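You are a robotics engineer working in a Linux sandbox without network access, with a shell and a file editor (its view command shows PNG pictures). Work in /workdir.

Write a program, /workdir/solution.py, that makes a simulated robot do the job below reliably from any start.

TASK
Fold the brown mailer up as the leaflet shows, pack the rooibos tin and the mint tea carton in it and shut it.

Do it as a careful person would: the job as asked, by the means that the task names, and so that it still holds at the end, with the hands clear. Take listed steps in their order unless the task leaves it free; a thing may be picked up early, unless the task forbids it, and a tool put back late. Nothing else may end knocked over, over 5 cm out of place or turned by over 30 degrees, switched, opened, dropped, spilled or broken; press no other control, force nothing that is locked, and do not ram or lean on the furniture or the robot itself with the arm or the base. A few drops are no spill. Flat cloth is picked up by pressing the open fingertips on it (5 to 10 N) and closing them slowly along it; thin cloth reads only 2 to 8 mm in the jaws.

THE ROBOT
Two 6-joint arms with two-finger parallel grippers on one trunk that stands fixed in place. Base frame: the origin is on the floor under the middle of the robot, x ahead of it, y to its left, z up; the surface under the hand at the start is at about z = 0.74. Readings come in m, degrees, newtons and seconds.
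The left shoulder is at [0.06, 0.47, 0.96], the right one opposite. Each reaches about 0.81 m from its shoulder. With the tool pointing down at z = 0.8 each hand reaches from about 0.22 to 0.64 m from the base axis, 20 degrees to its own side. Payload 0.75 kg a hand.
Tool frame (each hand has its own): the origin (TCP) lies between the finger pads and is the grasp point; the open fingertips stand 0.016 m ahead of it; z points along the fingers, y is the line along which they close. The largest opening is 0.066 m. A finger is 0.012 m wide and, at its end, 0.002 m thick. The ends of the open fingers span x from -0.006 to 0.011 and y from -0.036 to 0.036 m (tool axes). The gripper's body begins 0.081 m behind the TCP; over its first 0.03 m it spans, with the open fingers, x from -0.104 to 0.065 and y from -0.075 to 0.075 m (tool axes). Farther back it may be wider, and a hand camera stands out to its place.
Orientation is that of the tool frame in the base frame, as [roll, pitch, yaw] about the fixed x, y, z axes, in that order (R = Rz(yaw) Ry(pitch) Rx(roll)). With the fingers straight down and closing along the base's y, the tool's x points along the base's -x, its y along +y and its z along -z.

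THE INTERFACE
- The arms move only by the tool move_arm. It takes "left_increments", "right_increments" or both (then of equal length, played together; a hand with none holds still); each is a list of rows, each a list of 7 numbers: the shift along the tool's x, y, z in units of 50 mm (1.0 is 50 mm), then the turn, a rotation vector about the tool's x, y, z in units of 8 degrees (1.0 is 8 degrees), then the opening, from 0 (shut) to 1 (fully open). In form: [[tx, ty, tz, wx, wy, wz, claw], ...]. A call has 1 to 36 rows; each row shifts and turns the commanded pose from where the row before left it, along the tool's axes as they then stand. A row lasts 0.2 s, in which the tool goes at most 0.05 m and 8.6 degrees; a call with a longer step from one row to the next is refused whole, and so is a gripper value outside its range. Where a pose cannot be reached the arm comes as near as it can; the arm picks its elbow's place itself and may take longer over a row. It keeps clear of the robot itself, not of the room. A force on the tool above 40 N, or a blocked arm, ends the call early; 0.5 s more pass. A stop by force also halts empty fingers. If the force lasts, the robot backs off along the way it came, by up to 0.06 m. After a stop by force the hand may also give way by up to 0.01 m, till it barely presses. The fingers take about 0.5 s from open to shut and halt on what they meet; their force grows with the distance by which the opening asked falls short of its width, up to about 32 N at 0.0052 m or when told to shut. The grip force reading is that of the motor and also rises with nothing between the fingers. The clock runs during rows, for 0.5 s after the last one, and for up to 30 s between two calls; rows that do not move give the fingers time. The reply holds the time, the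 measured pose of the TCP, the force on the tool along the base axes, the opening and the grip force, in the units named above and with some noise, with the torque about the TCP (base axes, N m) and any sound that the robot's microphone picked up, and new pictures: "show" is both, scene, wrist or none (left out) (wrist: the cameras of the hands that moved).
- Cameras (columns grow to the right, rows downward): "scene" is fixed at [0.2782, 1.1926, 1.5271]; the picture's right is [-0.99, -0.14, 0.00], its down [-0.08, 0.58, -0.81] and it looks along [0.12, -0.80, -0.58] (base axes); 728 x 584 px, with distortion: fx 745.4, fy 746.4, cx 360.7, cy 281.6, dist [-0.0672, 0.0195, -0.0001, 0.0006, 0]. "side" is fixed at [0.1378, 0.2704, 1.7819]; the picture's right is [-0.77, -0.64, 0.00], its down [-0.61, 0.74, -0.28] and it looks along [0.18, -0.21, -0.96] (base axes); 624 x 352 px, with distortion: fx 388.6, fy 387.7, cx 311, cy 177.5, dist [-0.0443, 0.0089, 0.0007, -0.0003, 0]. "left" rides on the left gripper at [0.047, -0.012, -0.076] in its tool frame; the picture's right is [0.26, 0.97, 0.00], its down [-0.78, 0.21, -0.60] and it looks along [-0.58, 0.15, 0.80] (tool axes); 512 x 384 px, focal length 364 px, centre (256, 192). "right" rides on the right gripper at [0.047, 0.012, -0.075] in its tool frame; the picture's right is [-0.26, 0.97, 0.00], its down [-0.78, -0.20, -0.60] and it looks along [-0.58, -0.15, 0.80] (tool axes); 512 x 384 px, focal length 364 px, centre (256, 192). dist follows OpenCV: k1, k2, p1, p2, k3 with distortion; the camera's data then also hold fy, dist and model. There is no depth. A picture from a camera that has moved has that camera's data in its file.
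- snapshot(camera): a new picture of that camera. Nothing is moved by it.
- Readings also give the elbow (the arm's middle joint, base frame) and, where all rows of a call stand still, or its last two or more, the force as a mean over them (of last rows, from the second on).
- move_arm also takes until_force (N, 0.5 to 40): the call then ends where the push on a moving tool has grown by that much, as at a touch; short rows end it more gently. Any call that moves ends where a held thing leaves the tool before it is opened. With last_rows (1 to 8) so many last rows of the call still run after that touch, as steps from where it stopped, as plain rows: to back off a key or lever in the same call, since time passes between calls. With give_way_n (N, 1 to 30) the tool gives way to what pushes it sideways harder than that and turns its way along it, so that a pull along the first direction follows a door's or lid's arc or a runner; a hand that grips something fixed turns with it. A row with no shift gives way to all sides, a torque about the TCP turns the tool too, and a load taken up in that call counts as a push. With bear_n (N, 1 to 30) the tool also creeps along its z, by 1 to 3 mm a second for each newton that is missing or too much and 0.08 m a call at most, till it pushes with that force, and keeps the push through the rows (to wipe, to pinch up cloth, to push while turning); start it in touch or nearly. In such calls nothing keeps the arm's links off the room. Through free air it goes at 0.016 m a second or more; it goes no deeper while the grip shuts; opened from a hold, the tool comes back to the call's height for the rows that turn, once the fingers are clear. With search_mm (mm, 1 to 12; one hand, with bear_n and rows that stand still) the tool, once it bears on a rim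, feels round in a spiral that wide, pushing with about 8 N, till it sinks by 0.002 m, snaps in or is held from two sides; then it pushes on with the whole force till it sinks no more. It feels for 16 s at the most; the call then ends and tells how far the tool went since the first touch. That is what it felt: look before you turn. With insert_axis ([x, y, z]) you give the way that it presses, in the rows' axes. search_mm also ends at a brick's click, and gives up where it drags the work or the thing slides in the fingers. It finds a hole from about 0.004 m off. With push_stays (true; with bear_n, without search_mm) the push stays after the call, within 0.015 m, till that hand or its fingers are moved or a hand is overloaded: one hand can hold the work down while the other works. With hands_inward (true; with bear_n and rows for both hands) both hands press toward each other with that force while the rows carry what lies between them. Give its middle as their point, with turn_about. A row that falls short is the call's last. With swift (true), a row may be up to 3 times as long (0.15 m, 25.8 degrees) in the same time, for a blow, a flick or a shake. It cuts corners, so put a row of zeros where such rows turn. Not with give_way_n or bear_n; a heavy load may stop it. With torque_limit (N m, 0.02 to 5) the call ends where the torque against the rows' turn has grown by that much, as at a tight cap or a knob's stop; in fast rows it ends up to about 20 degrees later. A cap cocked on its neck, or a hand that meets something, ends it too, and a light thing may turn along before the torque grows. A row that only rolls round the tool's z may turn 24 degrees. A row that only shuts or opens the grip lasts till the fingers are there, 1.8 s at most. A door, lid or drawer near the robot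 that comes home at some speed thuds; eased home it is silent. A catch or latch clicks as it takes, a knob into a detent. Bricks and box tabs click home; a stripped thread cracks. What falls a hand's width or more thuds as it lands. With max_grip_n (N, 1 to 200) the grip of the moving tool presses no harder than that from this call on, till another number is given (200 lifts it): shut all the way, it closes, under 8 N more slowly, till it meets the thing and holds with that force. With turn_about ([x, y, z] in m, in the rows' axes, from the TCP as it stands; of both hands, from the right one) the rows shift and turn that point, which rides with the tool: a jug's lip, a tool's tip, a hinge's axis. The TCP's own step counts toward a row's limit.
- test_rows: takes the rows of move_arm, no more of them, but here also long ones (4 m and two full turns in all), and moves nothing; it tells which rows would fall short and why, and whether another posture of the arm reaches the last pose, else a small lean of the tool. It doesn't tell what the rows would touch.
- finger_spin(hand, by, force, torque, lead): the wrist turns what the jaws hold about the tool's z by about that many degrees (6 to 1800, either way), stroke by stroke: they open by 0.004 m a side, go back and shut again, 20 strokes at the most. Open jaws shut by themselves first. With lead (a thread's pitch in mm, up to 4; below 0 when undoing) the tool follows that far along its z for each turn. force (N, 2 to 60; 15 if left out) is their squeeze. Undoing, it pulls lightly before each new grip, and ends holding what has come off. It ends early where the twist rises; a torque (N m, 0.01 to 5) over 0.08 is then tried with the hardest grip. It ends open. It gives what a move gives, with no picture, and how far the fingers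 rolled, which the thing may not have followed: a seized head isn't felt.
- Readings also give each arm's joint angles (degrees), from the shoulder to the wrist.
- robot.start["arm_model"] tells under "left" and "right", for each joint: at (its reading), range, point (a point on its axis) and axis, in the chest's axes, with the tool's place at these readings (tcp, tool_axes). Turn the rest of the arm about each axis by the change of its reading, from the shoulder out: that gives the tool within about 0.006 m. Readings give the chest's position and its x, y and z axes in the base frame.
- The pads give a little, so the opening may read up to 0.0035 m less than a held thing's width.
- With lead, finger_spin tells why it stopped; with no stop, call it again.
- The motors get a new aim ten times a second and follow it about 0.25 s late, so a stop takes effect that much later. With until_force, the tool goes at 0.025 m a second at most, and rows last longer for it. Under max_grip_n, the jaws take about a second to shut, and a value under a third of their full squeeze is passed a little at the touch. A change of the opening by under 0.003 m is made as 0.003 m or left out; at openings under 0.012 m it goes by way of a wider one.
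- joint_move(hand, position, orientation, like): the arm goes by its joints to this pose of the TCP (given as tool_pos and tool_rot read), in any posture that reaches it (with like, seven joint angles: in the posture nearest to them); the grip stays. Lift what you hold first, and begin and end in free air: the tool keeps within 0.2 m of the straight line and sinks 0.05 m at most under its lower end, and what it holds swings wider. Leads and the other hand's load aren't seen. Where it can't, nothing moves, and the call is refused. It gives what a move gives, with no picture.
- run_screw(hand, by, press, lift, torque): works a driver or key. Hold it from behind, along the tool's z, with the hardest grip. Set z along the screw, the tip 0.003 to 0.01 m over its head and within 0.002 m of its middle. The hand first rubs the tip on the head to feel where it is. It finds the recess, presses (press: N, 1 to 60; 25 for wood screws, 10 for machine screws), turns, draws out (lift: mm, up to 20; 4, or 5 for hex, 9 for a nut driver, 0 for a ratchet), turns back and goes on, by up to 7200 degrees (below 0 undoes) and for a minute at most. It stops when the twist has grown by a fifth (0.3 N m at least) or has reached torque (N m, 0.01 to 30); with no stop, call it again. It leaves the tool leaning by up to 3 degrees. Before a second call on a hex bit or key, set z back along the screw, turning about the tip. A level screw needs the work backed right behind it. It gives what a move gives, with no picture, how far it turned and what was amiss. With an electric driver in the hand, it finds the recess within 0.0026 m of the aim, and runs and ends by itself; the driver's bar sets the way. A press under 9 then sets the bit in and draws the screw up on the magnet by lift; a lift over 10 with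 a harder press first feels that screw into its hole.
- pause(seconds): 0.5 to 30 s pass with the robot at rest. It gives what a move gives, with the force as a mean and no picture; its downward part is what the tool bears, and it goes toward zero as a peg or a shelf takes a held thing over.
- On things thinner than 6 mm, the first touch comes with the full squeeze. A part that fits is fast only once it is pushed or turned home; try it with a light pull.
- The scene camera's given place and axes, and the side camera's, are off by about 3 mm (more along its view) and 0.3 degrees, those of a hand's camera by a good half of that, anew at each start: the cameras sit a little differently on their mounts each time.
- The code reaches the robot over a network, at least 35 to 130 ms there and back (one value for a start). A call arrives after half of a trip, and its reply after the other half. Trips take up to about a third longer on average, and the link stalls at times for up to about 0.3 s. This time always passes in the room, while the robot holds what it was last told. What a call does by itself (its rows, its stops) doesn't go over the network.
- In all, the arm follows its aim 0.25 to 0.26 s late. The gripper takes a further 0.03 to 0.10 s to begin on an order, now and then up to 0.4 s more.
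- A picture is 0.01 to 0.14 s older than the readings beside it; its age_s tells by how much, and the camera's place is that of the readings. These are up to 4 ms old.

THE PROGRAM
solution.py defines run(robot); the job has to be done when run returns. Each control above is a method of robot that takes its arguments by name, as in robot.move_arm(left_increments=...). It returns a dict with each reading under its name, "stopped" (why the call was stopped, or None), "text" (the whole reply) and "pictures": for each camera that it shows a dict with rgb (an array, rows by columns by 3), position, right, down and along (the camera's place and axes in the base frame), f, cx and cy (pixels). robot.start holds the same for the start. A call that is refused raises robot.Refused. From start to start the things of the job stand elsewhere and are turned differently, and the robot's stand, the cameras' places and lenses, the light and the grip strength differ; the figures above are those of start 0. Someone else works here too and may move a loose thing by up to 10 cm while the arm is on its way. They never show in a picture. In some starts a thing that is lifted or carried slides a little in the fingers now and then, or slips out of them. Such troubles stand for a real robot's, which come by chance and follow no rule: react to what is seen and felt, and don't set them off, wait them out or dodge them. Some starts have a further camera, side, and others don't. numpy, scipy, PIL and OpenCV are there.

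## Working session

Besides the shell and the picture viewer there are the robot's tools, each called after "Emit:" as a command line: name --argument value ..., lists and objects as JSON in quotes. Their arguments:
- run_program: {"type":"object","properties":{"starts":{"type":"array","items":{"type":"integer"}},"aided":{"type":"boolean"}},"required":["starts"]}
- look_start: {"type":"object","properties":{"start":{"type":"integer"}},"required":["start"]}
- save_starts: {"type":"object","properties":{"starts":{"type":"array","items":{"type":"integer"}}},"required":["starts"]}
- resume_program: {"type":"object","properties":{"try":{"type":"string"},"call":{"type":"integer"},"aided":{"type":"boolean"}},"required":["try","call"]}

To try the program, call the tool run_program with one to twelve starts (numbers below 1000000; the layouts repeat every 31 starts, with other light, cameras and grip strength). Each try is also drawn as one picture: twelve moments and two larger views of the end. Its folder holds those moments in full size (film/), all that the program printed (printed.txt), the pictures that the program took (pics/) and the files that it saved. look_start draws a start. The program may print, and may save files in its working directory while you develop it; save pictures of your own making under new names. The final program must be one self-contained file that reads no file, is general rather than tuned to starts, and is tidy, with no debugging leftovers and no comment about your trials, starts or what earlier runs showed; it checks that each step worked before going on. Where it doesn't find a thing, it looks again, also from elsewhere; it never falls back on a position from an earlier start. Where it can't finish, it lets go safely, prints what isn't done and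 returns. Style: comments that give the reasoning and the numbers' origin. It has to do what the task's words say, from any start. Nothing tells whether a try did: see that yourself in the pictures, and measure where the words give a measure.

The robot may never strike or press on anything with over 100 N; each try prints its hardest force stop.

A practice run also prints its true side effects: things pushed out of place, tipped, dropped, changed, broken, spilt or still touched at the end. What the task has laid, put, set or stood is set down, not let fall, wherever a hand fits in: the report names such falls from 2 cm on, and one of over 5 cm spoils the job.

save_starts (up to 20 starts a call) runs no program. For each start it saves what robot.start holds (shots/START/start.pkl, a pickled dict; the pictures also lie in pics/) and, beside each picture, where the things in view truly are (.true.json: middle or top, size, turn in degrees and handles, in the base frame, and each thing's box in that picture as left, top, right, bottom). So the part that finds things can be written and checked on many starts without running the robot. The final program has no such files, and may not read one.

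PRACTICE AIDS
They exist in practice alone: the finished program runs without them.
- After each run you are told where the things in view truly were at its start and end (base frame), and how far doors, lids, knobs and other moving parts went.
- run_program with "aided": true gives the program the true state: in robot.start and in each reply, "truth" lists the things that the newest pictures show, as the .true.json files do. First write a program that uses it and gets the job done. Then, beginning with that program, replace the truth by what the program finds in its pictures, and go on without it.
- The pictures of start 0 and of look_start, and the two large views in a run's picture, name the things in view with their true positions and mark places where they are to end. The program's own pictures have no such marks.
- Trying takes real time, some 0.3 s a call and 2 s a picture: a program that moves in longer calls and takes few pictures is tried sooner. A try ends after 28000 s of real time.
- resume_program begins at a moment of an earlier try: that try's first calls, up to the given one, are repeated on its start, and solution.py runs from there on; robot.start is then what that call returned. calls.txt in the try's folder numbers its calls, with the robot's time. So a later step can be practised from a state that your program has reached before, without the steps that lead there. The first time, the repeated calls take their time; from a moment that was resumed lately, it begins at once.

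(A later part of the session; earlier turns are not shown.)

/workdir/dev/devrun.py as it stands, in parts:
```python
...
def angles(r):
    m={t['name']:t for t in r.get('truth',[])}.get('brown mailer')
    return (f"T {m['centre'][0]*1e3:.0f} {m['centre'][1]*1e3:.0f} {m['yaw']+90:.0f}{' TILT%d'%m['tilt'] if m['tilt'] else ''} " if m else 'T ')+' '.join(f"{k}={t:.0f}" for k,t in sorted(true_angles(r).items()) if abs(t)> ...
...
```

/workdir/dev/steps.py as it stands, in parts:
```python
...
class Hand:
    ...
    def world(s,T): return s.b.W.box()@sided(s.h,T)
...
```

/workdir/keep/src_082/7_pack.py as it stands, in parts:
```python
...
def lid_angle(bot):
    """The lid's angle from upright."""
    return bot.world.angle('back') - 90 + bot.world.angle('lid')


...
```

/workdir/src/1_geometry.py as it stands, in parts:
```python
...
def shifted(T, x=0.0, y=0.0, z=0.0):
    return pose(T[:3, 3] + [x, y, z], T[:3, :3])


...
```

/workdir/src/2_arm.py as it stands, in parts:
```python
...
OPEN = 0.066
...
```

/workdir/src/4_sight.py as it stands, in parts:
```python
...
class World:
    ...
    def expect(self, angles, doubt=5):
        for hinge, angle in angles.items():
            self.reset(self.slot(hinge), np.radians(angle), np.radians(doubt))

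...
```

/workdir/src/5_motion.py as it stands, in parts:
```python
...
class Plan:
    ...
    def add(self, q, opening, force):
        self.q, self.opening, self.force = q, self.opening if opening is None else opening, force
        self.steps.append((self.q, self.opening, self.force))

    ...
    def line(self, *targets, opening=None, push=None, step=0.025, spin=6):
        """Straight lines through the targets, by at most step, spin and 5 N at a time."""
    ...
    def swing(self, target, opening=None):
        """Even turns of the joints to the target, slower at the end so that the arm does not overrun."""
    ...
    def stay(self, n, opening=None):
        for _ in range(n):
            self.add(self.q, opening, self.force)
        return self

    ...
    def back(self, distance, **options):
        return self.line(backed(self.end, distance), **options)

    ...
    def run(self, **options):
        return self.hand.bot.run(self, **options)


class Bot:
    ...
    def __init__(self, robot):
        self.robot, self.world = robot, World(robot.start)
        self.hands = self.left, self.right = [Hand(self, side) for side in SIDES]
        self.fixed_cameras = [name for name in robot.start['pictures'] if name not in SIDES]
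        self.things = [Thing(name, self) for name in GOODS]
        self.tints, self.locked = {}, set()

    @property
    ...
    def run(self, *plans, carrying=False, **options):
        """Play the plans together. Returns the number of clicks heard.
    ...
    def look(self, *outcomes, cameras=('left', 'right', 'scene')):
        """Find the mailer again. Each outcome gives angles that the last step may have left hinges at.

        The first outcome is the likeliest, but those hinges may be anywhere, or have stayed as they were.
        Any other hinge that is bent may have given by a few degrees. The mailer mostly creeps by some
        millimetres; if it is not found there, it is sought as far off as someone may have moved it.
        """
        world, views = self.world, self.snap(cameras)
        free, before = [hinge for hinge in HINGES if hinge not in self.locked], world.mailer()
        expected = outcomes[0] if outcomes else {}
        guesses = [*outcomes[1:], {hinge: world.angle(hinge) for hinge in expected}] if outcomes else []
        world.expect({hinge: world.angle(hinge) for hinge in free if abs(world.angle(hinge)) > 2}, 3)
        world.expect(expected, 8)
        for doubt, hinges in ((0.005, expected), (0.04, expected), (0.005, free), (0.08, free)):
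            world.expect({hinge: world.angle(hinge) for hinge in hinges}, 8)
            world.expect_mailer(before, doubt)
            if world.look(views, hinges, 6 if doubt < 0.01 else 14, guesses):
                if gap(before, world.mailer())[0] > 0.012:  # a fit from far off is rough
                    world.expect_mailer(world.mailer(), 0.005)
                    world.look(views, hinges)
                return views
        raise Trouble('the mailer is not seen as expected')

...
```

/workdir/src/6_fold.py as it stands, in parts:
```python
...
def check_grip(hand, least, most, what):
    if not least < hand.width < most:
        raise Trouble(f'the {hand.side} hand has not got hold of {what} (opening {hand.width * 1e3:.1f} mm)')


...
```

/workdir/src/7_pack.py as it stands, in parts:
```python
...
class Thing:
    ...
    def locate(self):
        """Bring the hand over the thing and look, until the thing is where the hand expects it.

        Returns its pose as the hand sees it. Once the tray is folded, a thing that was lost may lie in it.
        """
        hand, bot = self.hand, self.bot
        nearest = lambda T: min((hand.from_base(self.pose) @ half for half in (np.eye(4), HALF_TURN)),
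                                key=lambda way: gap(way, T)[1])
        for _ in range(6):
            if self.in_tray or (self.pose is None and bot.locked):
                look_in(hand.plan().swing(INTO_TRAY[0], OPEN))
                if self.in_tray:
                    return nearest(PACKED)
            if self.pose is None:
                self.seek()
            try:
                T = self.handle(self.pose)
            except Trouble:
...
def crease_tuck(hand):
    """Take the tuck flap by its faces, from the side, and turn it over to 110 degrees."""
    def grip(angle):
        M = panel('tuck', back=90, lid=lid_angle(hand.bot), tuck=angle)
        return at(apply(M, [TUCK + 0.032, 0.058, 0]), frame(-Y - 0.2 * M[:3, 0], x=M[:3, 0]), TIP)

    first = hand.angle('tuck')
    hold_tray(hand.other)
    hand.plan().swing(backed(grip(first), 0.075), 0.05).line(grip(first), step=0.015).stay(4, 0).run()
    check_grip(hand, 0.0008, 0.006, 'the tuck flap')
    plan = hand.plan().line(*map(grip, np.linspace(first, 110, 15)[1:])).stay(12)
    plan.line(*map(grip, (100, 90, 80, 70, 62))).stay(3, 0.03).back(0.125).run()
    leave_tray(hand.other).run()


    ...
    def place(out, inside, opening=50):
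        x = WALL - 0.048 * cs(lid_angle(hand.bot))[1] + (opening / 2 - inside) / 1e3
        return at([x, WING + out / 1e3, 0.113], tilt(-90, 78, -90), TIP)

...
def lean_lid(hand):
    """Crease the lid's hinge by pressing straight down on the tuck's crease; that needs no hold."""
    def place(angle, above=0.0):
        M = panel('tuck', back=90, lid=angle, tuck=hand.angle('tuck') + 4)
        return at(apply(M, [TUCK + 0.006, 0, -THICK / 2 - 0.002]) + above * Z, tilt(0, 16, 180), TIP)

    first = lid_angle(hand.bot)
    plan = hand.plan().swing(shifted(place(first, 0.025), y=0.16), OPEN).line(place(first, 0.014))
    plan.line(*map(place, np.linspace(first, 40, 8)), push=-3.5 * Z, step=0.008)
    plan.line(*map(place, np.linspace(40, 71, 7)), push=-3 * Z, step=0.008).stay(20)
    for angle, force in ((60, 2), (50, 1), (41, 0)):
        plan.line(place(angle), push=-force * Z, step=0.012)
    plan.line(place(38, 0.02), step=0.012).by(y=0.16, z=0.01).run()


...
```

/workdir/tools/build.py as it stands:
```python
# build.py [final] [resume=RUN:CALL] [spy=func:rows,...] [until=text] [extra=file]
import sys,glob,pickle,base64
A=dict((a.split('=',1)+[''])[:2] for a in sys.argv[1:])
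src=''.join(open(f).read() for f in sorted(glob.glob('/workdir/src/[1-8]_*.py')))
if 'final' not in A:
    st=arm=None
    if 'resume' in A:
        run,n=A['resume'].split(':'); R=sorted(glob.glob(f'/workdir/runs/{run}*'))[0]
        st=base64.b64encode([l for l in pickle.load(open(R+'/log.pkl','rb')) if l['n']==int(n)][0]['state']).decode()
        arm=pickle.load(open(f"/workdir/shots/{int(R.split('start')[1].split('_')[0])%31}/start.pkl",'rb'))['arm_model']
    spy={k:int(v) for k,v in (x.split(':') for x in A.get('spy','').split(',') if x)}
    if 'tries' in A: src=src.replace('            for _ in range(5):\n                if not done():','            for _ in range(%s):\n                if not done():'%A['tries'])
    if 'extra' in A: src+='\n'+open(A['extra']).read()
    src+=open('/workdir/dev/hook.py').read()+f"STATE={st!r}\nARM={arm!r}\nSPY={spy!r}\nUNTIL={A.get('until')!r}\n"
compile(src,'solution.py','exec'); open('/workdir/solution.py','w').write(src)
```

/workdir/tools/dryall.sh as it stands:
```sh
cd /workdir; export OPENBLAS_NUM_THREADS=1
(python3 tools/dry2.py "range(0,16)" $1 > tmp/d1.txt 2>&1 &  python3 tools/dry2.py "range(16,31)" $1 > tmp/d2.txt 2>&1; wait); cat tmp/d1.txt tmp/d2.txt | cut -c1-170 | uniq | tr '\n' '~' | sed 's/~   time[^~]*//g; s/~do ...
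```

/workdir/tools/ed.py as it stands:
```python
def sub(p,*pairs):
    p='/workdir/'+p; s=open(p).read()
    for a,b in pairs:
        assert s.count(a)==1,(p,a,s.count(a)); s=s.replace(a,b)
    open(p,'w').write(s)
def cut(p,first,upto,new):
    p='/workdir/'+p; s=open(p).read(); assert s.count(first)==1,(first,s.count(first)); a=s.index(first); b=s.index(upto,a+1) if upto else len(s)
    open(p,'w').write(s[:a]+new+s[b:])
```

```bash
cd /workdir && python3 - <<'E'
import sys; sys.path.insert(0,'tools')
from ed import *
sub('src/7_pack.py',('''    """Take the tuck flap by its faces, from the side, and turn it over to 110 degrees."""
''','''    """Take the tuck flap by its faces, from the side, and turn it over to 110 degrees.

    Up there only the fixed camera has it in view, maybe edge on and before the leaflet's brown drawings.
    So it is the grip that tells whether the flap has come along; only after a slip is it searched for.
    """
'''),
('''    plan = hand.plan().line(*map(grip, np.linspace(first, 110, 15)[1:])).stay(12)
    plan.line(*map(grip, (100, 90, 80, 70, 62))).stay(3, 0.03).back(0.125).run()
''','''    hand.plan().line(*map(grip, np.linspace(first, 110, 15)[1:])).stay(10).run()
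    check_grip(hand, 0.0008, 0.006, 'the tuck flap')
    hand.world.expect({'tuck': 61})
    hand.bot.known.add('tuck')
    hand.plan().line(*map(grip, (100, 90, 80, 70, 62))).stay(3, 0.03).back(0.125).run()
'''),
('''    first = lid_angle(hand.bot)
    plan = hand.plan().swing(shifted(place(first, 0.025), y=0.16), OPEN)''','''    first = lid_angle(hand.bot)
    hand.bot.known.discard('tuck')  # it comes down into the view of the hands' cameras
    plan = hand.plan().swing(shifted(place(first, 0.025), y=0.16), OPEN)'''))
sub('src/5_motion.py',('''        self.tints, self.locked = {}, set()
''','''        self.tints = {}      # the table's colour in each camera
        self.known = set()   # the hinges whose angles need not be searched for
'''),
('''        expected = outcomes[0] if outcomes else {}
''','''        outcomes = [{hinge: angle for hinge, angle in angles.items() if hinge in free} for angles in outcomes]
        expected = outcomes[0] if outcomes else {}
'''))
E
sed -i 's/bot\.locked/bot.known/g; s/self\.locked/self.known/g' src/*.py; grep -n "locked\|known" src/*.py dev/hook.py tools/dry2.py; awk 'length>120' src/*.py
for R in runs/096* runs/098* runs/100*; do awk '/^== fold the tuck/{f=1;next} /^==/{f=0} f&&/crease_tuck l/{printf "%s ", $0 ~ / w/ ? $(NF) ~ /^w/ ? $NF : "?" : ""} END{print ""}' $R/out.txt; done | sort | uniq -c | sort -rn | head -30; grep -h "stopped" runs/098*/out.txt runs/096*/out.txt runs/093*/out.txt | grep force | cut -c1-260
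```

```text
src/2_arm.py:20:# Torque that bends each joint by a radian, from the lag of the readings under known pushes.
src/4_sight.py:280:        """By how many pixels each edge point moves along its normal for a change of each unknown."""
src/4_sight.py:305:        known = np.diag(np.r_[np.zeros(n), np.tile([0.0004] * 3 + [0.0012] * 3, len(views)) ** -2.0])
src/4_sight.py:306:        known[:n, :n] = np.linalg.inv(self.P)
src/4_sight.py:320:                information = known + J.T @ (J * weight[:, None])
src/4_sight.py:321:                change = np.linalg.solve(information, J.T @ (weight * error) - known @ (z - z0))
src/5_motion.py:181:        self.known = set()   # the hinges whose angles need not be searched for
src/5_motion.py:272:        free, before = [hinge for hinge in HINGES if hinge not in self.known], world.mailer()
src/5_motion.py:291:            # Rows give only steps, so the commanded pose is known only by counting, and a stop upsets that count
src/6_fold.py:479:        if hand.other.hinge('outer') in hand.bot.known:
src/6_fold.py:482:        hand.bot.known.update(rigid)
src/7_pack.py:97:            if self.in_tray or (self.pose is None and bot.known):
src/7_pack.py:285:    hand.bot.known.add('tuck')
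src/7_pack.py:315:    hand.bot.known.discard('tuck')  # it comes down into the view of the hands' cameras
src/7_pack.py:362:        # The arm is soft and the creases' force is known only roughly, so what it lags by is added.
      3 w1.8 w1.8 ? w29.8 
      2 w50.0 w2.0 ? w30.0 
      2 w1.8 w1.8 ? w29.9 
      1 w50.1 w1.8 ? w29.8 
      1 w50.0 w1.8 ? w29.7 
      1 w50.0 w1.7 ? w29.8 
      1 w49.9 w1.9 ? ? ? w0.0 ? w0.0 ? w0.0 w49.9 ? 
      1 w2.1 w2.1 ? ? 
      1 w2.0 w2.0 ? w30.0 
      1 w2.0 w2.0 ? w29.9 
      1 w1.9 w1.9 ? w30.1 
      1 w1.9 w1.9 ? w29.9 
      1 w1.9 w1.9 ? w29.8 
      1 w1.9 w1.9 ? w29.6 
      1 w1.9 w1.9 ? ? 
      1 w1.8 w1.8 ? w29.7 
      1 w1.8 w1.8 ? ? 
      1 w1.7 w1.7 ? w29.9 
      1 w1.7 w1.7 ? ? 
      1 ? w2.1 ? w30.0 
      1 ? w2.0 ? w30.0 
      1 ? w1.9 ? w29.6 
      1 ? w1.7 ? w29.9 
#139 push_front<front_wall l -12 89 63 w64.8 r 26 43 18 w65.9 | Lfear=-20 front=144 Rfear=-20 ODD {'stopped in row 20 (right hand)': 'the force on the tool passed its limit at 40 N (the readings are from after the stop); the commanded pose is now the measured 
#229 roll_side<side_wall r -10 46 19 e -2 -118 -109 w0.0 | Linner=106 Ltop=74 ODD {'stopped in row 1 (right hand)': 'the force on the tool passed its limit at 40 N (the readings are from after the stop); the commanded pose is now the measured one'}
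#187 stand_side<side_wall r -3 238 19 w0.0 ODD {'stopped in row 28 (right hand)': 'the force on the tool passed its limit at 40 N (the readings are from after the stop); the commanded pose is now the measured one'}
trouble: stopped in row 28 (right hand): the force on the tool passed its limit at 40 N (the readings are from after the stop); the commanded pose is now the measured one
#190 pry<stand_side r -17 199 21 e -2 5 0 w65.7 ODD {'stopped in row 6 (right hand)': 'the force on the tool passed its limit at 40 N (the readings are from after the stop); the commanded pose is now the measured one'}
```

```bash
cd /workdir && python3 - <<'E'
import sys; sys.path.insert(0,'tools')
from ed import *
sub('src/7_pack.py',("(self.pose is None and bot.known)","(self.pose is None and {'left outer', 'right outer'} <= bot.known)"))
E
for R in runs/09[1368]* runs/088*; do awk '/^== fold the tuck/{f=1;next} /^==/{f=0} f&&/crease_tuck l/{n++; if(n==2){match($0,/ w[0-9.]+/); print substr($0,RSTART,RLENGTH)}}' $R/out.txt; done | sort | uniq -c | tr '\n' ' '; awk 'length>120' src/*.py; python3 tools/build.py; timeout 500 sh tools/dryall.sh r 2>&1 | tail -8 | cut -c1-200; python3 tools/build.py
```

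```text
      5  w1.7      14  w1.8      18  w1.9      11  w2.0       4  w2.1       2  w2.2 start 26 tin -> [0.61  0.265] 0
plate 30 table 46 j5     roll_side:419/side_wall:471 r 52 q 62 36 103 -64 39 -66 |q5| 11 jump 16 room 17 clr 5 card 1000 OK
start 27 tin -> [0.265 0.32 ] 180 mint -> [ 0.475 -0.32 ] 0 OK
start 28 tin -> [0.38 0.4 ] 180 mint -> [ 0.48 -0.32] -180
plate 18 table 46 j5     roll_side:419/side_wall:471 r 52 q 61 36 104 -60 35 -69 |q5| 5 jump 18 room 12 clr 5 card 1000 OK
start 29 tin -> [0.3 0.4] 180 mint -> [ 0.26  -0.285] -180 OK
start 30 tin -> [0.54 0.3 ] 0
plate 30 table 46 j5     roll_side:419/side_wall:471 l 52 q 61 35 102 -59 39 -66 |q5| 10 jump 16 room 17 clr 5 card 1000 OK
```

Emit:
run_program --starts '[620014,620008,620012,620015,620019,158,31010,127,102,120]' --aided true

```text
start 620014: the program ran to its end; ended at 876 s after 324 calls; force stops 0; side effects: none; picture: runs/101_start620014/film.png
truly, at the start (base frame, m): brown mailer middle [0.299, 0.041, 0.741], turned -121.0 degrees; rooibos tin middle [0.253, 0.346, 0.749], turned 160.0 degrees; brown mailer inside top [0.302, 0.039, 0.743], turned -121.0 degrees; mint tea carton middle [0.378, -0.339, 0.749], turned -125.0 degrees; brown mailer left wall top middle [0.384, 0.183, 0.741], turned to 0.0 degrees (shut 90.0, open 0.0); brown mailer left inner wall middle [0.401, 0.212, 0.741], turned to 0.0 degrees (shut 90.0, open 0.0); brown mailer left outer wall middle [0.366, 0.153, 0.741], turned to -0.0 degrees (shut 90.0, open 0.0); brown mailer right back ear middle [0.311, -0.106, 0.741], turned to 0.0 degrees (shut 90.0, open 0.0); brown mailer left front ear middle [0.286, 0.189, 0.741], turned to -0.0 degrees (shut 90.0, open 0.0); brown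 mailer right lid wing middle [0.391, -0.143, 0.741], turned to 0.0 degrees (shut 90.0, open 0.0); brown mailer left back ear middle [0.435, 0.1, 0.741], turned to 0.0 degrees (shut 90.0, open 0.0); brown mailer right outer wall middle [0.231, -0.07, 0.741], turned to -0.0 degrees (shut 90.0, open 0.0); brown mailer right wall top middle [0.213, -0.1, 0.741], turned to 0.0 degrees (shut 90.0, open 0.0); brown mailer back wall middle [0.374, -0.004, 0.741], turned to -0.0 degrees (shut 90.0, open 0.0); brown mailer right inner wall middle [0.196, -0.129, 0.741], turned to 0.0 degrees (shut 90.0, open 0.0); brown mailer lid middle [0.448, -0.049, 0.741], turned to -0.0 degrees (shut 90.0, open 0.0)
truly, at the end (base frame, m): brown mailer middle [0.375, -0.002, 0.741], turned -91.0 degrees; rooibos tin middle [0.383, 0.033, 0.752], turned 0.0 degrees; brown mailer inside top [0.379, -0.002, 0.743], turned -91.0 degrees; mint tea carton middle [0.379, -0.041, 0.752], turned 0.0 degrees; brown mailer right wall top middle [0.372, -0.097, 0.805], turned to 80.5 degrees (shut 90.0, open 0.0); brown mailer left wall top middle [0.377, 0.094, 0.805], turned to 80.2 degrees (shut 90.0, open 0.0); brown mailer right outer wall middle [0.372, -0.1, 0.773], turned to 89.6 degrees (shut 90.0, open 0.0); brown mailer right back ear middle [0.403, -0.097, 0.771], turned to 89.5 degrees (shut 90.0, open 0.0); brown mailer right inner wall middle [0.372, -0.093, 0.775], turned to 98.7 degrees (shut 90.0, open 0.0); brown mailer left outer wall middle [0.377, 0.097, 0.773], turned to 89.6 degrees (shut 90.0, open 0.0); brown mailer right lid wing middle [0.374, -0.085, 0.779], turned to 98.1 degrees (shut 90.0, open 0.0); brown mailer left front ear middle [0.345, 0.094, 0.772], turned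 to 89.5 degrees (shut 90.0, open 0.0); brown mailer left inner wall middle [0.377, 0.09, 0.775], turned to 99.0 degrees (shut 90.0, open 0.0); brown mailer left back ear middle [0.408, 0.093, 0.771], turned to 89.5 degrees (shut 90.0, open 0.0); brown mailer left lid wing middle [0.378, 0.082, 0.779], turned to 98.1 degrees (shut 90.0, open 0.0); brown mailer lid middle [0.375, -0.002, 0.802], turned to 91.5 degrees (shut 90.0, open 0.0)
truly, parts that move: brown mailer left wall top turns from 90 (shut) to 0 (open) degrees: 0 at the start, -0.1 to 98.4 on the way, 80.2 at the end; brown mailer left inner wall turns from 90 (shut) to 0 (open) degrees: 0 at the start, 0 to 106.8 on the way, 99 at the end; brown mailer left outer wall turns from 90 (shut) to 0 (open) degrees: -0 at the start, -0 to 90.6 on the way, 89.6 at the end; brown mailer right back ear turns from 90 (shut) to 0 (open) degrees: 0 at the start, -10.9 to 172 on the way, 89.5 at the end; brown mailer left front ear turns from 90 (shut) to 0 (open) degrees: -0 at the start, -31.9 to 172 on the way, 89.5 at the end; brown mailer right lid wing turns from 90 (shut) to 0 (open) degrees: 0 at the start, -0.2 to 172 on the way, 98.1 at the end; brown mailer left back ear turns from 90 (shut) to 0 (open) degrees: 0 at the start, -22.6 to 172 on the way, 89.5 at the end; brown mailer right outer wall turns from 90 (shut) to 0 (open) degrees: -0 at the start, -0.1 to 90.9 on the way, 89.6 at the end

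start 620008: the program ran to its end; ended at 899 s after 339 calls; force stops 0; side effects: none; picture: runs/101_start620008/film.png
truly, at the start (base frame, m): brown mailer middle [0.336, -0.042, 0.741], turned -116.0 degrees; rooibos tin middle [0.239, 0.307, 0.749], turned 78.0 degrees; brown mailer inside top [0.339, -0.044, 0.743], turned -116.0 degrees; mint tea carton middle [0.342, -0.293, 0.749], turned 42.0 degrees; brown mailer right back ear middle [0.36, -0.188, 0.741], turned to 0.0 degrees (shut 90.0, open 0.0); brown mailer left front ear middle [0.311, 0.104, 0.741], turned to -0.0 degrees (shut 90.0, open 0.0); brown mailer right lid wing middle [0.444, -0.218, 0.741], turned to 0.0 degrees (shut 90.0, open 0.0); brown mailer left wall top middle [0.409, 0.106, 0.741], turned to 0.0 degrees (shut 90.0, open 0.0); brown mailer left outer wall middle [0.393, 0.074, 0.741], turned to -0.0 degrees (shut 90.0, open 0.0); brown mailer back wall middle [0.415, -0.081, 0.741], turned to -0.0 degrees (shut 90.0, open 0.0); brown mailer left inner wall middle [0.424, 0.136, 0.741], turned to 0.0 degrees (shut 90.0, open 0.0); brown mailer right outer wall middle [0.278, -0.159, 0.741], turned to -0.0 degrees (shut 90.0, open 0.0); brown mailer right wall top middle [0.263, -0.19, 0.741], turned to 0.0 degrees (shut 90.0, open 0.0); brown mailer lid middle [0.492, -0.119, 0.741], turned to -0.0 degrees (shut 90.0, open 0.0); brown mailer right inner wall middle [0.248, -0.221, 0.741], turned to 0.0 degrees (shut 90.0, open 0.0); brown mailer front wall middle [0.257, -0.003, 0.741], turned to 0.0 degrees (shut 90.0, open 0.0)
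truly, at the end (base frame, m): brown mailer middle [0.375, -0.007, 0.741], turned -89.0 degrees; rooibos tin middle [0.378, 0.032, 0.752], turned -180.0 degrees; brown mailer inside top [0.379, -0.007, 0.743], turned -89.0 degrees; mint tea carton middle [0.377, -0.042, 0.752], turned -178.0 degrees; brown mailer right wall top middle [0.377, -0.102, 0.805], turned to 81.3 degrees (shut 90.0, open 0.0); brown mailer right outer wall middle [0.377, -0.106, 0.773], turned to 89.6 degrees (shut 90.0, open 0.0); brown mailer left wall top middle [0.373, 0.088, 0.805], turned to 81.4 degrees (shut 90.0, open 0.0); brown mailer right inner wall middle [0.376, -0.098, 0.775], turned to 97.9 degrees (shut 90.0, open 0.0); brown mailer right back ear middle [0.407, -0.102, 0.771], turned to 89.5 degrees (shut 90.0, open 0.0); brown mailer right lid wing middle [0.377, -0.091, 0.779], turned to 98.1 degrees (shut 90.0, open 0.0); brown mailer left outer wall middle [0.372, 0.091, 0.773], turned to 89.6 degrees (shut 90.0, open 0.0); brown mailer left inner wall middle [0.373, 0.084, 0.775], turned to 97.9 degrees (shut 90.0, open 0.0); brown mailer left back ear middle [0.403, 0.089, 0.771], turned to 89.5 degrees (shut 90.0, open 0.0); brown mailer left front ear middle [0.341, 0.087, 0.772], turned to 89.5 degrees (shut 90.0, open 0.0); brown mailer left lid wing middle [0.374, 0.076, 0.779], turned to 98.6 degrees (shut 90.0, open 0.0); brown mailer lid middle [0.375, -0.007, 0.802], turned to 91.5 degrees (shut 90.0, open 0.0)
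truly, parts that move: brown mailer right back ear turns from 90 (shut) to 0 (open) degrees: 0 at the start, -12.6 to 172 on the way, 89.5 at the end; brown mailer left front ear turns from 90 (shut) to 0 (open) degrees: -0 at the start, -34.7 to 172 on the way, 89.5 at the end; brown mailer right lid wing turns from 90 (shut) to 0 (open) degrees: 0 at the start, 0 to 172 on the way, 98.1 at the end; brown mailer left wall top turns from 90 (shut) to 0 (open) degrees: 0 at the start, -0.1 to 94.5 on the way, 81.4 at the end; brown mailer left outer wall turns from 90 (shut) to 0 (open) degrees: -0 at the start, -0.1 to 90.6 on the way, 89.6 at the end; brown mailer back wall turns from 90 (shut) to 0 (open) degrees: -0 at the start, -0.1 to 146.7 on the way, 90.9 at the end; brown mailer left inner wall turns from 90 (shut) to 0 (open) degrees: 0 at the start, 0 to 107.6 on the way, 97.9 at the end; brown mailer right outer wall turns from 90 (shut) to 0 (open) degrees: -0 at the start, -0.1 to 90.9 on the way, 89.6 at the end

start 620012: the program ran to its end; ended at 883 s after 334 calls; force stops 0; side effects: none; picture: runs/101_start620012/film.png
truly, at the start (base frame, m): brown mailer middle [0.324, -0.135, 0.741], turned -124.0 degrees; rooibos tin middle [0.475, 0.134, 0.749], turned 116.0 degrees; brown mailer inside top [0.327, -0.137, 0.743], turned -124.0 degrees; mint tea carton middle [0.32, -0.421, 0.749], turned -47.0 degrees; brown mailer left front ear middle [0.319, 0.013, 0.741], turned to -0.0 degrees (shut 90.0, open 0.0); brown mailer front wall middle [0.251, -0.086, 0.741], turned to 0.0 degrees (shut 90.0, open 0.0); brown mailer left outer wall middle [0.396, -0.027, 0.741], turned to -0.0 degrees (shut 90.0, open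 0.0); brown mailer left wall top middle [0.416, 0.002, 0.741], turned to 0.0 degrees (shut 90.0, open 0.0); brown mailer left inner wall middle [0.435, 0.03, 0.741], turned to 0.0 degrees (shut 90.0, open 0.0); brown mailer left back ear middle [0.463, -0.084, 0.741], turned to 0.0 degrees (shut 90.0, open 0.0); brown mailer right lid wing middle [0.407, -0.324, 0.741], turned to 0.0 degrees (shut 90.0, open 0.0); brown mailer right front ear middle [0.185, -0.186, 0.741], turned to -0.0 degrees (shut 90.0, open 0.0); brown mailer back wall middle [0.397, -0.184, 0.741], turned to -0.0 degrees (shut 90.0, open 0.0); brown mailer right back ear middle [0.329, -0.283, 0.741], turned to 0.0 degrees (shut 90.0, open 0.0); thick post middle [0.355, -0.648, 0.808], turned -90.0 degrees; brown mailer right outer wall middle [0.251, -0.243, 0.741], turned to -0.0 degrees (shut 90.0, open 0.0)
truly, at the end (base frame, m): brown mailer middle [0.38, -0.005, 0.741], turned -93.0 degrees; rooibos tin middle [0.388, 0.029, 0.752], turned 178.0 degrees; brown mailer inside top [0.384, -0.005, 0.743], turned -93.0 degrees; mint tea carton middle [0.386, -0.043, 0.752], turned 178.0 degrees; brown mailer right wall top middle [0.376, -0.1, 0.805], turned to 82.3 degrees (shut 90.0, open 0.0); brown mailer left wall top middle [0.385, 0.09, 0.805], turned to 82.0 degrees (shut 90.0, open 0.0); brown mailer right outer wall middle [0.376, -0.103, 0.773], turned to 89.6 degrees (shut 90.0, open 0.0); brown mailer right back ear middle [0.407, -0.101, 0.771], turned to 89.5 degrees (shut 90.0, open 0.0); brown mailer right inner wall middle [0.376, -0.096, 0.774], turned to 97.0 degrees (shut 90.0, open 0.0); brown mailer left outer wall middle [0.385, 0.094, 0.773], turned to 89.6 degrees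 (shut 90.0, open 0.0); brown mailer right lid wing middle [0.377, -0.09, 0.779], turned to 95.0 degrees (shut 90.0, open 0.0); brown mailer left front ear middle [0.353, 0.092, 0.772], turned to 89.5 degrees (shut 90.0, open 0.0); brown mailer left inner wall middle [0.385, 0.086, 0.774], turned to 97.3 degrees (shut 90.0, open 0.0); brown mailer left back ear middle [0.416, 0.089, 0.771], turned to 89.5 degrees (shut 90.0, open 0.0); brown mailer left lid wing middle [0.386, 0.079, 0.779], turned to 97.6 degrees (shut 90.0, open 0.0); brown mailer lid middle [0.381, -0.005, 0.802], turned to 91.5 degrees (shut 90.0, open 0.0)
truly, parts that move: brown mailer left front ear turns from 90 (shut) to 0 (open) degrees: -0 at the start, -42.8 to 172 on the way, 89.5 at the end; brown mailer front wall turns from 90 (shut) to 0 (open) degrees: 0 at the start, 0 to 150.5 on the way, 89.4 at the end; brown mailer left outer wall turns from 90 (shut) to 0 (open) degrees: -0 at the start, -0 to 90.6 on the way, 89.6 at the end; brown mailer left wall top turns from 90 (shut) to 0 (open) degrees: 0 at the start, -0.1 to 98.4 on the way, 82 at the end; brown mailer left inner wall turns from 90 (shut) to 0 (open) degrees: 0 at the start, 0 to 105.9 on the way, 97.3 at the end; brown mailer left back ear turns from 90 (shut) to 0 (open) degrees: 0 at the start, -27.8 to 172 on the way, 89.5 at the end; brown mailer right lid wing turns from 90 (shut) to 0 (open) degrees: 0 at the start, -0.2 to 167.7 on the way, 95 at the end; brown mailer right front ear turns from 90 (shut) to 0 (open) degrees: -0 at the start, -42.8 to 172 on the way, 89.5 at the end

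start 620015: the program ran to its end; ended at 864 s after 317 calls; force stops 0; side effects: none; picture: runs/101_start620015/film.png
truly, at the start (base frame, m): brown mailer middle [0.375, -0.126, 0.741], turned -102.0 degrees; rooibos tin middle [0.425, 0.18, 0.749], turned 27.0 degrees; brown mailer inside top [0.379, -0.127, 0.743], turned -102.0 degrees; mint tea carton middle [0.453, -0.42, 0.749], turned 146.0 degrees; brown mailer right back ear middle [0.435, -0.261, 0.741], turned to 0.0 degrees (shut 90.0, open 0.0); brown mailer right wall top middle [0.341, -0.288, 0.741], turned to 0.0 degrees (shut 90.0, open 0.0); brown mailer right outer wall middle [0.348, -0.253, 0.741], turned to -0.0 degrees (shut 90.0, open 0.0); brown mailer right inner wall middle [0.334, -0.321, 0.741], turned to 0.0 degrees (shut 90.0, open 0.0); brown mailer right lid wing middle [0.524, -0.269, 0.741], turned to 0.0 degrees (shut 90.0, open 0.0); brown mailer right front ear middle [0.266, -0.226, 0.741], turned to -0.0 degrees (shut 90.0, open 0.0); brown mailer back wall middle [0.461, -0.144, 0.741], turned to -0.0 degrees (shut 90.0, open 0.0); brown mailer left front ear middle [0.314, 0.009, 0.741], turned to -0.0 degrees (shut 90.0, open 0.0); brown mailer lid middle [0.546, -0.161, 0.741], turned to -0.0 degrees (shut 90.0, open 0.0); brown mailer front wall middle [0.289, -0.108, 0.741], turned to 0.0 degrees (shut 90.0, open 0.0); brown mailer left outer wall middle [0.401, 0.001, 0.741], turned to -0.0 degrees (shut 90.0, open 0.0); brown mailer left wall top middle [0.408, 0.035, 0.741], turned to 0.0 degrees (shut 90.0, open 0.0)
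truly, at the end (base frame, m): brown mailer middle [0.373, 0.005, 0.741], turned -90.0 degrees; rooibos tin middle [0.375, 0.039, 0.752], turned 0.0 degrees; brown mailer inside top [0.377, 0.005, 0.743], turned -90.0 degrees; mint tea carton middle [0.38, -0.033, 0.752], turned -179.0 degrees; brown mailer left wall top middle [0.373, 0.1, 0.805], turned to 89.0 degrees (shut 90.0, open 0.0); brown mailer right wall top middle [0.374, -0.09, 0.805], turned to 82.9 degrees (shut 90.0, open 0.0); brown mailer left outer wall middle [0.373, 0.104, 0.773], turned to 89.6 degrees (shut 90.0, open 0.0); brown mailer left back ear middle [0.404, 0.101, 0.771], turned to 89.5 degrees (shut 90.0, open 0.0); brown mailer left inner wall middle [0.373, 0.097, 0.774], turned to 90.4 degrees (shut 90.0, open 0.0); brown mailer left front ear middle [0.341, 0.1, 0.772], turned to 89.5 degrees (shut 90.0, open 0.0); brown mailer right outer wall middle [0.374, -0.093, 0.773], turned to 89.6 degrees (shut 90.0, open 0.0); brown mailer left lid wing middle [0.374, 0.089, 0.779], turned to 98.4 degrees (shut 90.0, open 0.0); brown mailer right inner wall middle [0.374, -0.086, 0.774], turned to 96.4 degrees (shut 90.0, open 0.0); brown mailer right front ear middle [0.342, -0.09, 0.772], turned to 89.5 degrees (shut 90.0, open 0.0); brown mailer lid middle [0.374, 0.005, 0.802], turned to 91.5 degrees (shut 90.0, open 0.0); brown mailer back wall middle [0.429, 0.006, 0.773], turned to 90.9 degrees (shut 90.0, open 0.0)
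truly, parts that move: brown mailer right back ear turns from 90 (shut) to 0 (open) degrees: 0 at the start, -14 to 172 on the way, 89.5 at the end; brown mailer right wall top turns from 90 (shut) to 0 (open) degrees: 0 at the start, -1.3 to 98.4 on the way, 82.9 at the end; brown mailer right outer wall turns from 90 (shut) to 0 (open) degrees: -0 at the start, -0.1 to 90.9 on the way, 89.6 at the end; brown mailer right inner wall turns from 90 (shut) to 0 (open) degrees: 0 at the start, 0 to 110 on the way, 96.4 at the end; brown mailer right lid wing turns from 90 (shut) to 0 (open) degrees: 0 at the start, -0.3 to 172 on the way, 98.4 at the end; brown mailer right front ear turns from 90 (shut) to 0 (open) degrees: -0 at the start, -33.1 to 172 on the way, 89.5 at the end; brown mailer back wall turns from 90 (shut) to 0 (open) degrees: -0 at the start, -0.1 to 148.1 on the way, 90.9 at the end; brown mailer left front ear turns from 90 (shut) to 0 (open) degrees: -0 at the start, -33.1 to 172 on the way, 89.5 at the end

start 620019: the program ran to its end; ended at 900 s after 343 calls; force stops 0; side effects: none; picture: runs/101_start620019/film.png
truly, at the start (base frame, m): brown mailer middle [0.344, -0.124, 0.741], turned -110.0 degrees; rooibos tin middle [0.31, 0.145, 0.749], turned -112.0 degrees; brown mailer inside top [0.348, -0.125, 0.743], turned -110.0 degrees; mint tea carton middle [0.455, -0.421, 0.749], turned -29.0 degrees; brown mailer left outer wall middle [0.388, -0.002, 0.741], turned to -0.0 degrees (shut 90.0, open 0.0); brown mailer left wall top middle [0.4, 0.031, 0.741], turned to 0.0 degrees (shut 90.0, open 0.0); brown mailer left front ear middle [0.303, 0.018, 0.741], turned to -0.0 degrees (shut 90.0,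 open 0.0); brown mailer left inner wall middle [0.412, 0.063, 0.741], turned to 0.0 degrees (shut 90.0, open 0.0); brown mailer right back ear middle [0.385, -0.266, 0.741], turned to 0.0 degrees (shut 90.0, open 0.0); brown mailer right wall top middle [0.288, -0.279, 0.741], turned to 0.0 degrees (shut 90.0, open 0.0); brown mailer right inner wall middle [0.276, -0.311, 0.741], turned to 0.0 degrees (shut 90.0, open 0.0); brown mailer left back ear middle [0.466, -0.04, 0.741], turned to 0.0 degrees (shut 90.0, open 0.0); brown mailer right outer wall middle [0.3, -0.246, 0.741], turned to -0.0 degrees (shut 90.0, open 0.0); brown mailer front wall middle [0.262, -0.094, 0.741], turned to 0.0 degrees (shut 90.0, open 0.0); brown mailer right lid wing middle [0.471, -0.287, 0.741], turned to 0.0 degrees (shut 90.0, open 0.0); brown mailer back wall middle [0.427, -0.154, 0.741], turned to -0.0 degrees (shut 90.0, open 0.0)
truly, at the end (base frame, m): brown mailer middle [0.382, -0.009, 0.741], turned -91.0 degrees; rooibos tin middle [0.388, 0.025, 0.752], turned -1.0 degrees; brown mailer inside top [0.386, -0.009, 0.743], turned -91.0 degrees; mint tea carton middle [0.39, -0.048, 0.752], turned 0.0 degrees; brown mailer right wall top middle [0.379, -0.104, 0.805], turned to 81.1 degrees (shut 90.0, open 0.0); brown mailer left wall top middle [0.384, 0.086, 0.805], turned to 81.3 degrees (shut 90.0, open 0.0); brown mailer right outer wall middle [0.379, -0.107, 0.773], turned to 89.6 degrees (shut 90.0, open 0.0); brown mailer right back ear middle [0.41, -0.105, 0.771], turned to 89.5 degrees (shut 90.0, open 0.0); brown mailer right inner wall middle [0.379, -0.1, 0.775], turned to 98.2 degrees (shut 90.0, open 0.0); brown mailer left outer wall middle [0.384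, 0.09, 0.773], turned to 89.6 degrees (shut 90.0, open 0.0); brown mailer right front ear middle [0.348, -0.103, 0.772], turned to 89.5 degrees (shut 90.0, open 0.0); brown mailer right lid wing middle [0.381, -0.093, 0.779], turned to 98.3 degrees (shut 90.0, open 0.0); brown mailer left front ear middle [0.352, 0.087, 0.772], turned to 89.5 degrees (shut 90.0, open 0.0); brown mailer left inner wall middle [0.384, 0.082, 0.775], turned to 97.9 degrees (shut 90.0, open 0.0); brown mailer left back ear middle [0.415, 0.085, 0.771], turned to 89.5 degrees (shut 90.0, open 0.0); brown mailer left lid wing middle [0.385, 0.075, 0.779], turned to 98.3 degrees (shut 90.0, open 0.0)
truly, parts that move: brown mailer left outer wall turns from 90 (shut) to 0 (open) degrees: -0 at the start, -0.1 to 90.6 on the way, 89.6 at the end; brown mailer left wall top turns from 90 (shut) to 0 (open) degrees: 0 at the start, -0.2 to 98.8 on the way, 81.3 at the end; brown mailer left front ear turns from 90 (shut) to 0 (open) degrees: -0 at the start, -39.7 to 172 on the way, 89.5 at the end; brown mailer left inner wall turns from 90 (shut) to 0 (open) degrees: 0 at the start, -0.1 to 109.5 on the way, 97.9 at the end; brown mailer right back ear turns from 90 (shut) to 0 (open) degrees: 0 at the start, -12.6 to 172 on the way, 89.5 at the end; brown mailer right wall top turns from 90 (shut) to 0 (open) degrees: 0 at the start, -0.3 to 91.4 on the way, 81.1 at the end; brown mailer right inner wall turns from 90 (shut) to 0 (open) degrees: 0 at the start, -0.1 to 106.8 on the way, 98.2 at the end; brown mailer left back ear turns from 90 (shut) to 0 (open) degrees: 0 at the start, -24.8 to 172 on the way, 89.5 at the end

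start 158: the program ran to its end; ended at 892 s after 347 calls; force stops 0; side effects: none; picture: runs/101_start158/film.png
truly, at the start (base frame, m): brown mailer middle [0.276, -0.098, 0.741], turned -118.0 degrees; rooibos tin middle [0.405, 0.172, 0.749], turned -31.0 degrees; brown mailer inside top [0.28, -0.1, 0.743], turned -118.0 degrees; mint tea carton middle [0.392, -0.418, 0.749], turned 130.0 degrees; brown mailer left outer wall middle [0.338, 0.016, 0.741], turned to -0.0 degrees (shut 90.0, open 0.0); brown mailer left front ear middle [0.257, 0.049, 0.741], turned to -0.0 degrees (shut 90.0, open 0.0); brown mailer left wall top middle [0.355, 0.047, 0.741], turned to 0.0 degrees (shut 90.0, open 0.0); brown mailer front wall middle [0.199, -0.056, 0.741], turned to 0.0 degrees (shut 90.0, open 0.0); brown mailer left inner wall middle [0.371, 0.077, 0.741], turned to 0.0 degrees (shut 90.0, open 0.0); brown mailer left back ear middle [0.409, -0.034, 0.741], turned to 0.0 degrees (shut 90.0, open 0.0); brown mailer back wall middle [0.354, -0.14, 0.741], turned to -0.0 degrees (shut 90.0, open 0.0); brown mailer right lid wing middle [0.377, -0.278, 0.741], turned to 0.0 degrees (shut 90.0, open 0.0); brown mailer right back ear middle [0.295, -0.245, 0.741], turned to 0.0 degrees (shut 90.0, open 0.0); brown mailer left lid wing middle [0.482, -0.084, 0.741], turned to 0.0 degrees (shut 90.0, open 0.0); brown mailer lid middle [0.43, -0.181, 0.741], turned to -0.0 degrees (shut 90.0, open 0.0); brown mailer right wall top middle [0.198, -0.243, 0.741], turned to 0.0 degrees (shut 90.0, open 0.0)
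truly, at the end (base frame, m): brown mailer middle [0.374, 0.007, 0.741], turned -90.0 degrees; rooibos tin middle [0.381, 0.044, 0.752], turned 0.0 degrees; brown mailer inside top [0.378, 0.007, 0.743], turned -90.0 degrees; mint tea carton middle [0.38, -0.03, 0.752], turned -179.0 degrees; brown mailer left wall top middle [0.374, 0.102, 0.805], turned to 81.3 degrees (shut 90.0, open 0.0); brown mailer right wall top middle [0.375, -0.088, 0.805], turned to 81.4 degrees (shut 90.0, open 0.0); brown mailer left outer wall middle [0.374, 0.106, 0.773], turned to 89.6 degrees (shut 90.0, open 0.0); brown mailer left inner wall middle [0.374, 0.098, 0.775], turned to 98.0 degrees (shut 90.0, open 0.0); brown mailer left back ear middle [0.405, 0.102, 0.771], turned to 89.5 degrees (shut 90.0, open 0.0); brown mailer left front ear middle [0.343, 0.102, 0.772], turned to 89.6 degrees (shut 90.0, open 0.0); brown mailer right outer wall middle [0.375, -0.091, 0.773], turned to 89.6 degrees (shut 90.0, open 0.0); brown mailer left lid wing middle [0.376, 0.091, 0.779], turned to 98.3 degrees (shut 90.0, open 0.0); brown mailer right inner wall middle [0.375, -0.084, 0.775], turned to 97.9 degrees (shut 90.0, open 0.0); brown mailer right back ear middle [0.406, -0.088, 0.771], turned to 89.5 degrees (shut 90.0, open 0.0); brown mailer right lid wing middle [0.376, -0.077, 0.779], turned to 98.3 degrees (shut 90.0, open 0.0); brown mailer lid middle [0.375, 0.007, 0.802], turned to 91.5 degrees (shut 90.0, open 0.0)
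truly, parts that move: brown mailer left outer wall turns from 90 (shut) to 0 (open) degrees: -0 at the start, -0.1 to 90.6 on the way, 89.6 at the end; brown mailer left front ear turns from 90 (shut) to 0 (open) degrees: -0 at the start, -37.6 to 172 on the way, 89.6 at the end; brown mailer left wall top turns from 90 (shut) to 0 (open) degrees: 0 at the start, -0.1 to 98.3 on the way, 81.3 at the end; brown mailer front wall turns from 90 (shut) to 0 (open) degrees: 0 at the start, 0 to 149.2 on the way, 89.3 at the end; brown mailer left inner wall turns from 90 (shut) to 0 (open) degrees: 0 at the start, 0 to 109.5 on the way, 98 at the end; brown mailer left back ear turns from 90 (shut) to 0 (open) degrees: 0 at the start, -25.3 to 172 on the way, 89.5 at the end; brown mailer back wall turns from 90 (shut) to 0 (open) degrees: -0 at the start, -0.1 to 146.9 on the way, 90.9 at the end; brown mailer right lid wing turns from 90 (shut) to 0 (open) degrees: 0 at the start, -0.2 to 172 on the way, 98.3 at the end

start 31010: the program ran to its end; ended at 900 s after 329 calls; force stops 0; side effects: none; picture: runs/101_start31010/film.png
truly, at the start (base frame, m): brown mailer middle [0.374, -0.092, 0.741], turned -69.0 degrees; rooibos tin middle [0.345, 0.251, 0.749], turned -3.0 degrees; brown mailer inside top [0.378, -0.09, 0.743], turned -69.0 degrees; mint tea carton middle [0.341, -0.385, 0.749], turned 109.0 degrees; brown mailer left wall top middle [0.314, 0.062, 0.741], turned to 0.0 degrees (shut 90.0, open 0.0); brown mailer left outer wall middle [0.327, 0.03, 0.741], turned to -0.0 degrees (shut 90.0, open 0.0); brown mailer left inner wall middle [0.302, 0.094, 0.741], turned to 0.0 degrees (shut 90.0, open 0.0); brown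 mailer left front ear middle [0.25, -0.011, 0.741], turned to -0.0 degrees (shut 90.0, open 0.0); brown mailer right front ear middle [0.337, -0.235, 0.741], turned to -0.0 degrees (shut 90.0, open 0.0); brown mailer right inner wall middle [0.446, -0.277, 0.741], turned to 0.0 degrees (shut 90.0, open 0.0); brown mailer right wall top middle [0.434, -0.245, 0.741], turned to 0.0 degrees (shut 90.0, open 0.0); brown mailer left back ear middle [0.411, 0.052, 0.741], turned to 0.0 degrees (shut 90.0, open 0.0); brown mailer right outer wall middle [0.421, -0.213, 0.741], turned to -0.0 degrees (shut 90.0, open 0.0); brown mailer front wall middle [0.292, -0.123, 0.741], turned to 0.0 degrees (shut 90.0, open 0.0); brown mailer back wall middle [0.456, -0.06, 0.741], turned to -0.0 degrees (shut 90.0, open 0.0); brown mailer right back ear middle [0.498, -0.172, 0.741], turned to 0.0 degrees (shut 90.0, open 0.0)
truly, at the end (base frame, m): brown mailer middle [0.369, 0.006, 0.741], turned -89.0 degrees; rooibos tin middle [0.379, 0.042, 0.752], turned -178.0 degrees; brown mailer inside top [0.373, 0.006, 0.743], turned -89.0 degrees; mint tea carton middle [0.376, -0.032, 0.752], turned 2.0 degrees; brown mailer left wall top middle [0.367, 0.101, 0.805], turned to 82.0 degrees (shut 90.0, open 0.0); brown mailer right wall top middle [0.371, -0.089, 0.805], turned to 81.4 degrees (shut 90.0, open 0.0); brown mailer left outer wall middle [0.367, 0.104, 0.773], turned to 89.6 degrees (shut 90.0, open 0.0); brown mailer left back ear middle [0.398, 0.102, 0.771], turned to 89.5 degrees (shut 90.0, open 0.0); brown mailer left inner wall middle [0.367, 0.097, 0.774], turned to 97.2 degrees (shut 90.0, open 0.0); brown mailer right outer wall middle [0.371, -0.093,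 0.773], turned to 89.6 degrees (shut 90.0, open 0.0); brown mailer left front ear middle [0.335, 0.1, 0.772], turned to 89.6 degrees (shut 90.0, open 0.0); brown mailer left lid wing middle [0.368, 0.089, 0.779], turned to 98.7 degrees (shut 90.0, open 0.0); brown mailer right front ear middle [0.339, -0.09, 0.772], turned to 89.5 degrees (shut 90.0, open 0.0); brown mailer right inner wall middle [0.371, -0.085, 0.775], turned to 97.8 degrees (shut 90.0, open 0.0); brown mailer right back ear middle [0.402, -0.088, 0.771], turned to 89.5 degrees (shut 90.0, open 0.0); brown mailer right lid wing middle [0.372, -0.078, 0.779], turned to 98.3 degrees (shut 90.0, open 0.0)
truly, parts that move: brown mailer left wall top turns from 90 (shut) to 0 (open) degrees: 0 at the start, -0.1 to 98.2 on the way, 82 at the end; brown mailer left outer wall turns from 90 (shut) to 0 (open) degrees: -0 at the start, -0.1 to 90.6 on the way, 89.6 at the end; brown mailer left inner wall turns from 90 (shut) to 0 (open) degrees: 0 at the start, 0 to 107.1 on the way, 97.2 at the end; brown mailer left front ear turns from 90 (shut) to 0 (open) degrees: -0 at the start, -40.6 to 172 on the way, 89.6 at the end; brown mailer right front ear turns from 90 (shut) to 0 (open) degrees: -0 at the start, -40.6 to 172 on the way, 89.5 at the end; brown mailer right inner wall turns from 90 (shut) to 0 (open) degrees: 0 at the start, -0.1 to 108.7 on the way, 97.8 at the end; brown mailer right wall top turns from 90 (shut) to 0 (open) degrees: 0 at the start, -1.7 to 98.2 on the way, 81.4 at the end; brown mailer left back ear turns from 90 (shut) to 0 (open) degrees: 0 at the start, -28.7 to 172 on the way, 89.5 at the end

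start 127: the program ran to its end; ended at 854 s after 324 calls; force stops 0; side effects: none; picture: runs/101_start127/film.png
truly, at the start (base frame, m): brown mailer middle [0.276, -0.098, 0.741], turned -118.0 degrees; rooibos tin middle [0.405, 0.172, 0.749], turned -31.0 degrees; brown mailer inside top [0.28, -0.1, 0.743], turned -118.0 degrees; mint tea carton middle [0.392, -0.418, 0.749], turned 130.0 degrees; brown mailer right lid wing middle [0.377, -0.278, 0.741], turned to 0.0 degrees (shut 90.0, open 0.0); brown mailer left wall top middle [0.355, 0.047, 0.741], turned to 0.0 degrees (shut 90.0, open 0.0); brown mailer left outer wall middle [0.338, 0.016, 0.741], turned to -0.0 degrees (shut 90.0, open 0.0); brown mailer right back ear middle [0.295, -0.245, 0.741], turned to 0.0 degrees (shut 90.0, open 0.0); brown mailer left inner wall middle [0.371, 0.077, 0.741], turned to 0.0 degrees (shut 90.0, open 0.0); brown mailer left back ear middle [0.409, -0.034, 0.741], turned to 0.0 degrees (shut 90.0, open 0.0); brown mailer left front ear middle [0.257, 0.049, 0.741], turned to -0.0 degrees (shut 90.0, open 0.0); brown mailer right inner wall middle [0.181, -0.273, 0.741], turned to 0.0 degrees (shut 90.0, open 0.0); brown mailer right wall top middle [0.198, -0.243, 0.741], turned to 0.0 degrees (shut 90.0, open 0.0); brown mailer right outer wall middle [0.214, -0.212, 0.741], turned to -0.0 degrees (shut 90.0, open 0.0); brown mailer lid middle [0.43, -0.181, 0.741], turned to -0.0 degrees (shut 90.0, open 0.0); brown mailer back wall middle [0.354, -0.14, 0.741], turned to -0.0 degrees (shut 90.0, open 0.0)
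truly, at the end (base frame, m): brown mailer middle [0.373, -0.005, 0.741], turned -92.0 degrees; rooibos tin middle [0.38, 0.031, 0.752], turned 178.0 degrees; brown mailer inside top [0.377, -0.005, 0.743], turned -92.0 degrees; mint tea carton middle [0.379, -0.043, 0.752], turned 179.0 degrees; brown mailer right wall top middle [0.37, -0.1, 0.805], turned to 80.0 degrees (shut 90.0, open 0.0); brown mailer left wall top middle [0.377, 0.09, 0.805], turned to 81.2 degrees (shut 90.0, open 0.0); brown mailer right outer wall middle [0.369, -0.104, 0.773], turned to 89.6 degrees (shut 90.0, open 0.0); brown mailer right back ear middle [0.4, -0.102, 0.771], turned to 89.5 degrees (shut 90.0, open 0.0); brown mailer right inner wall middle [0.37, -0.097, 0.775], turned to 99.2 degrees (shut 90.0, open 0.0); brown mailer left outer wall middle [0.377, 0.093, 0.773], turned to 89.6 degrees (shut 90.0, open 0.0); brown mailer right lid wing middle [0.371, -0.089, 0.779], turned to 97.9 degrees (shut 90.0, open 0.0); brown mailer left front ear middle [0.345, 0.091, 0.772], turned to 89.5 degrees (shut 90.0, open 0.0); brown mailer left inner wall middle [0.377, 0.086, 0.775], turned to 98.0 degrees (shut 90.0, open 0.0); brown mailer left back ear middle [0.408, 0.089, 0.771], turned to 89.5 degrees (shut 90.0, open 0.0); brown mailer left lid wing middle [0.378, 0.078, 0.779], turned to 98.5 degrees (shut 90.0, open 0.0); brown mailer lid middle [0.374, -0.005, 0.802], turned to 91.5 degrees (shut 90.0, open 0.0)
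truly, parts that move: brown mailer right lid wing turns from 90 (shut) to 0 (open) degrees: 0 at the start, 0 to 172 on the way, 97.9 at the end; brown mailer left wall top turns from 90 (shut) to 0 (open) degrees: 0 at the start, -0.1 to 98.3 on the way, 81.2 at the end; brown mailer left outer wall turns from 90 (shut) to 0 (open) degrees: -0 at the start, -0.1 to 90.6 on the way, 89.6 at the end; brown mailer right back ear turns from 90 (shut) to 0 (open) degrees: 0 at the start, -11.6 to 172 on the way, 89.5 at the end; brown mailer left inner wall turns from 90 (shut) to 0 (open) degrees: 0 at the start, 0 to 105 on the way, 98 at the end; brown mailer left back ear turns from 90 (shut) to 0 (open) degrees: 0 at the start, -23.3 to 172 on the way, 89.5 at the end; brown mailer left front ear turns from 90 (shut) to 0 (open) degrees: -0 at the start, -37.6 to 172 on the way, 89.5 at the end; brown mailer right inner wall turns from 90 (shut) to 0 (open) degrees: 0 at the start, -0.1 to 108.5 on the way, 99.2 at the end

start 102: the program ran to its end; ended at 886 s after 327 calls; force stops 0; side effects: none; picture: runs/101_start102/film.png
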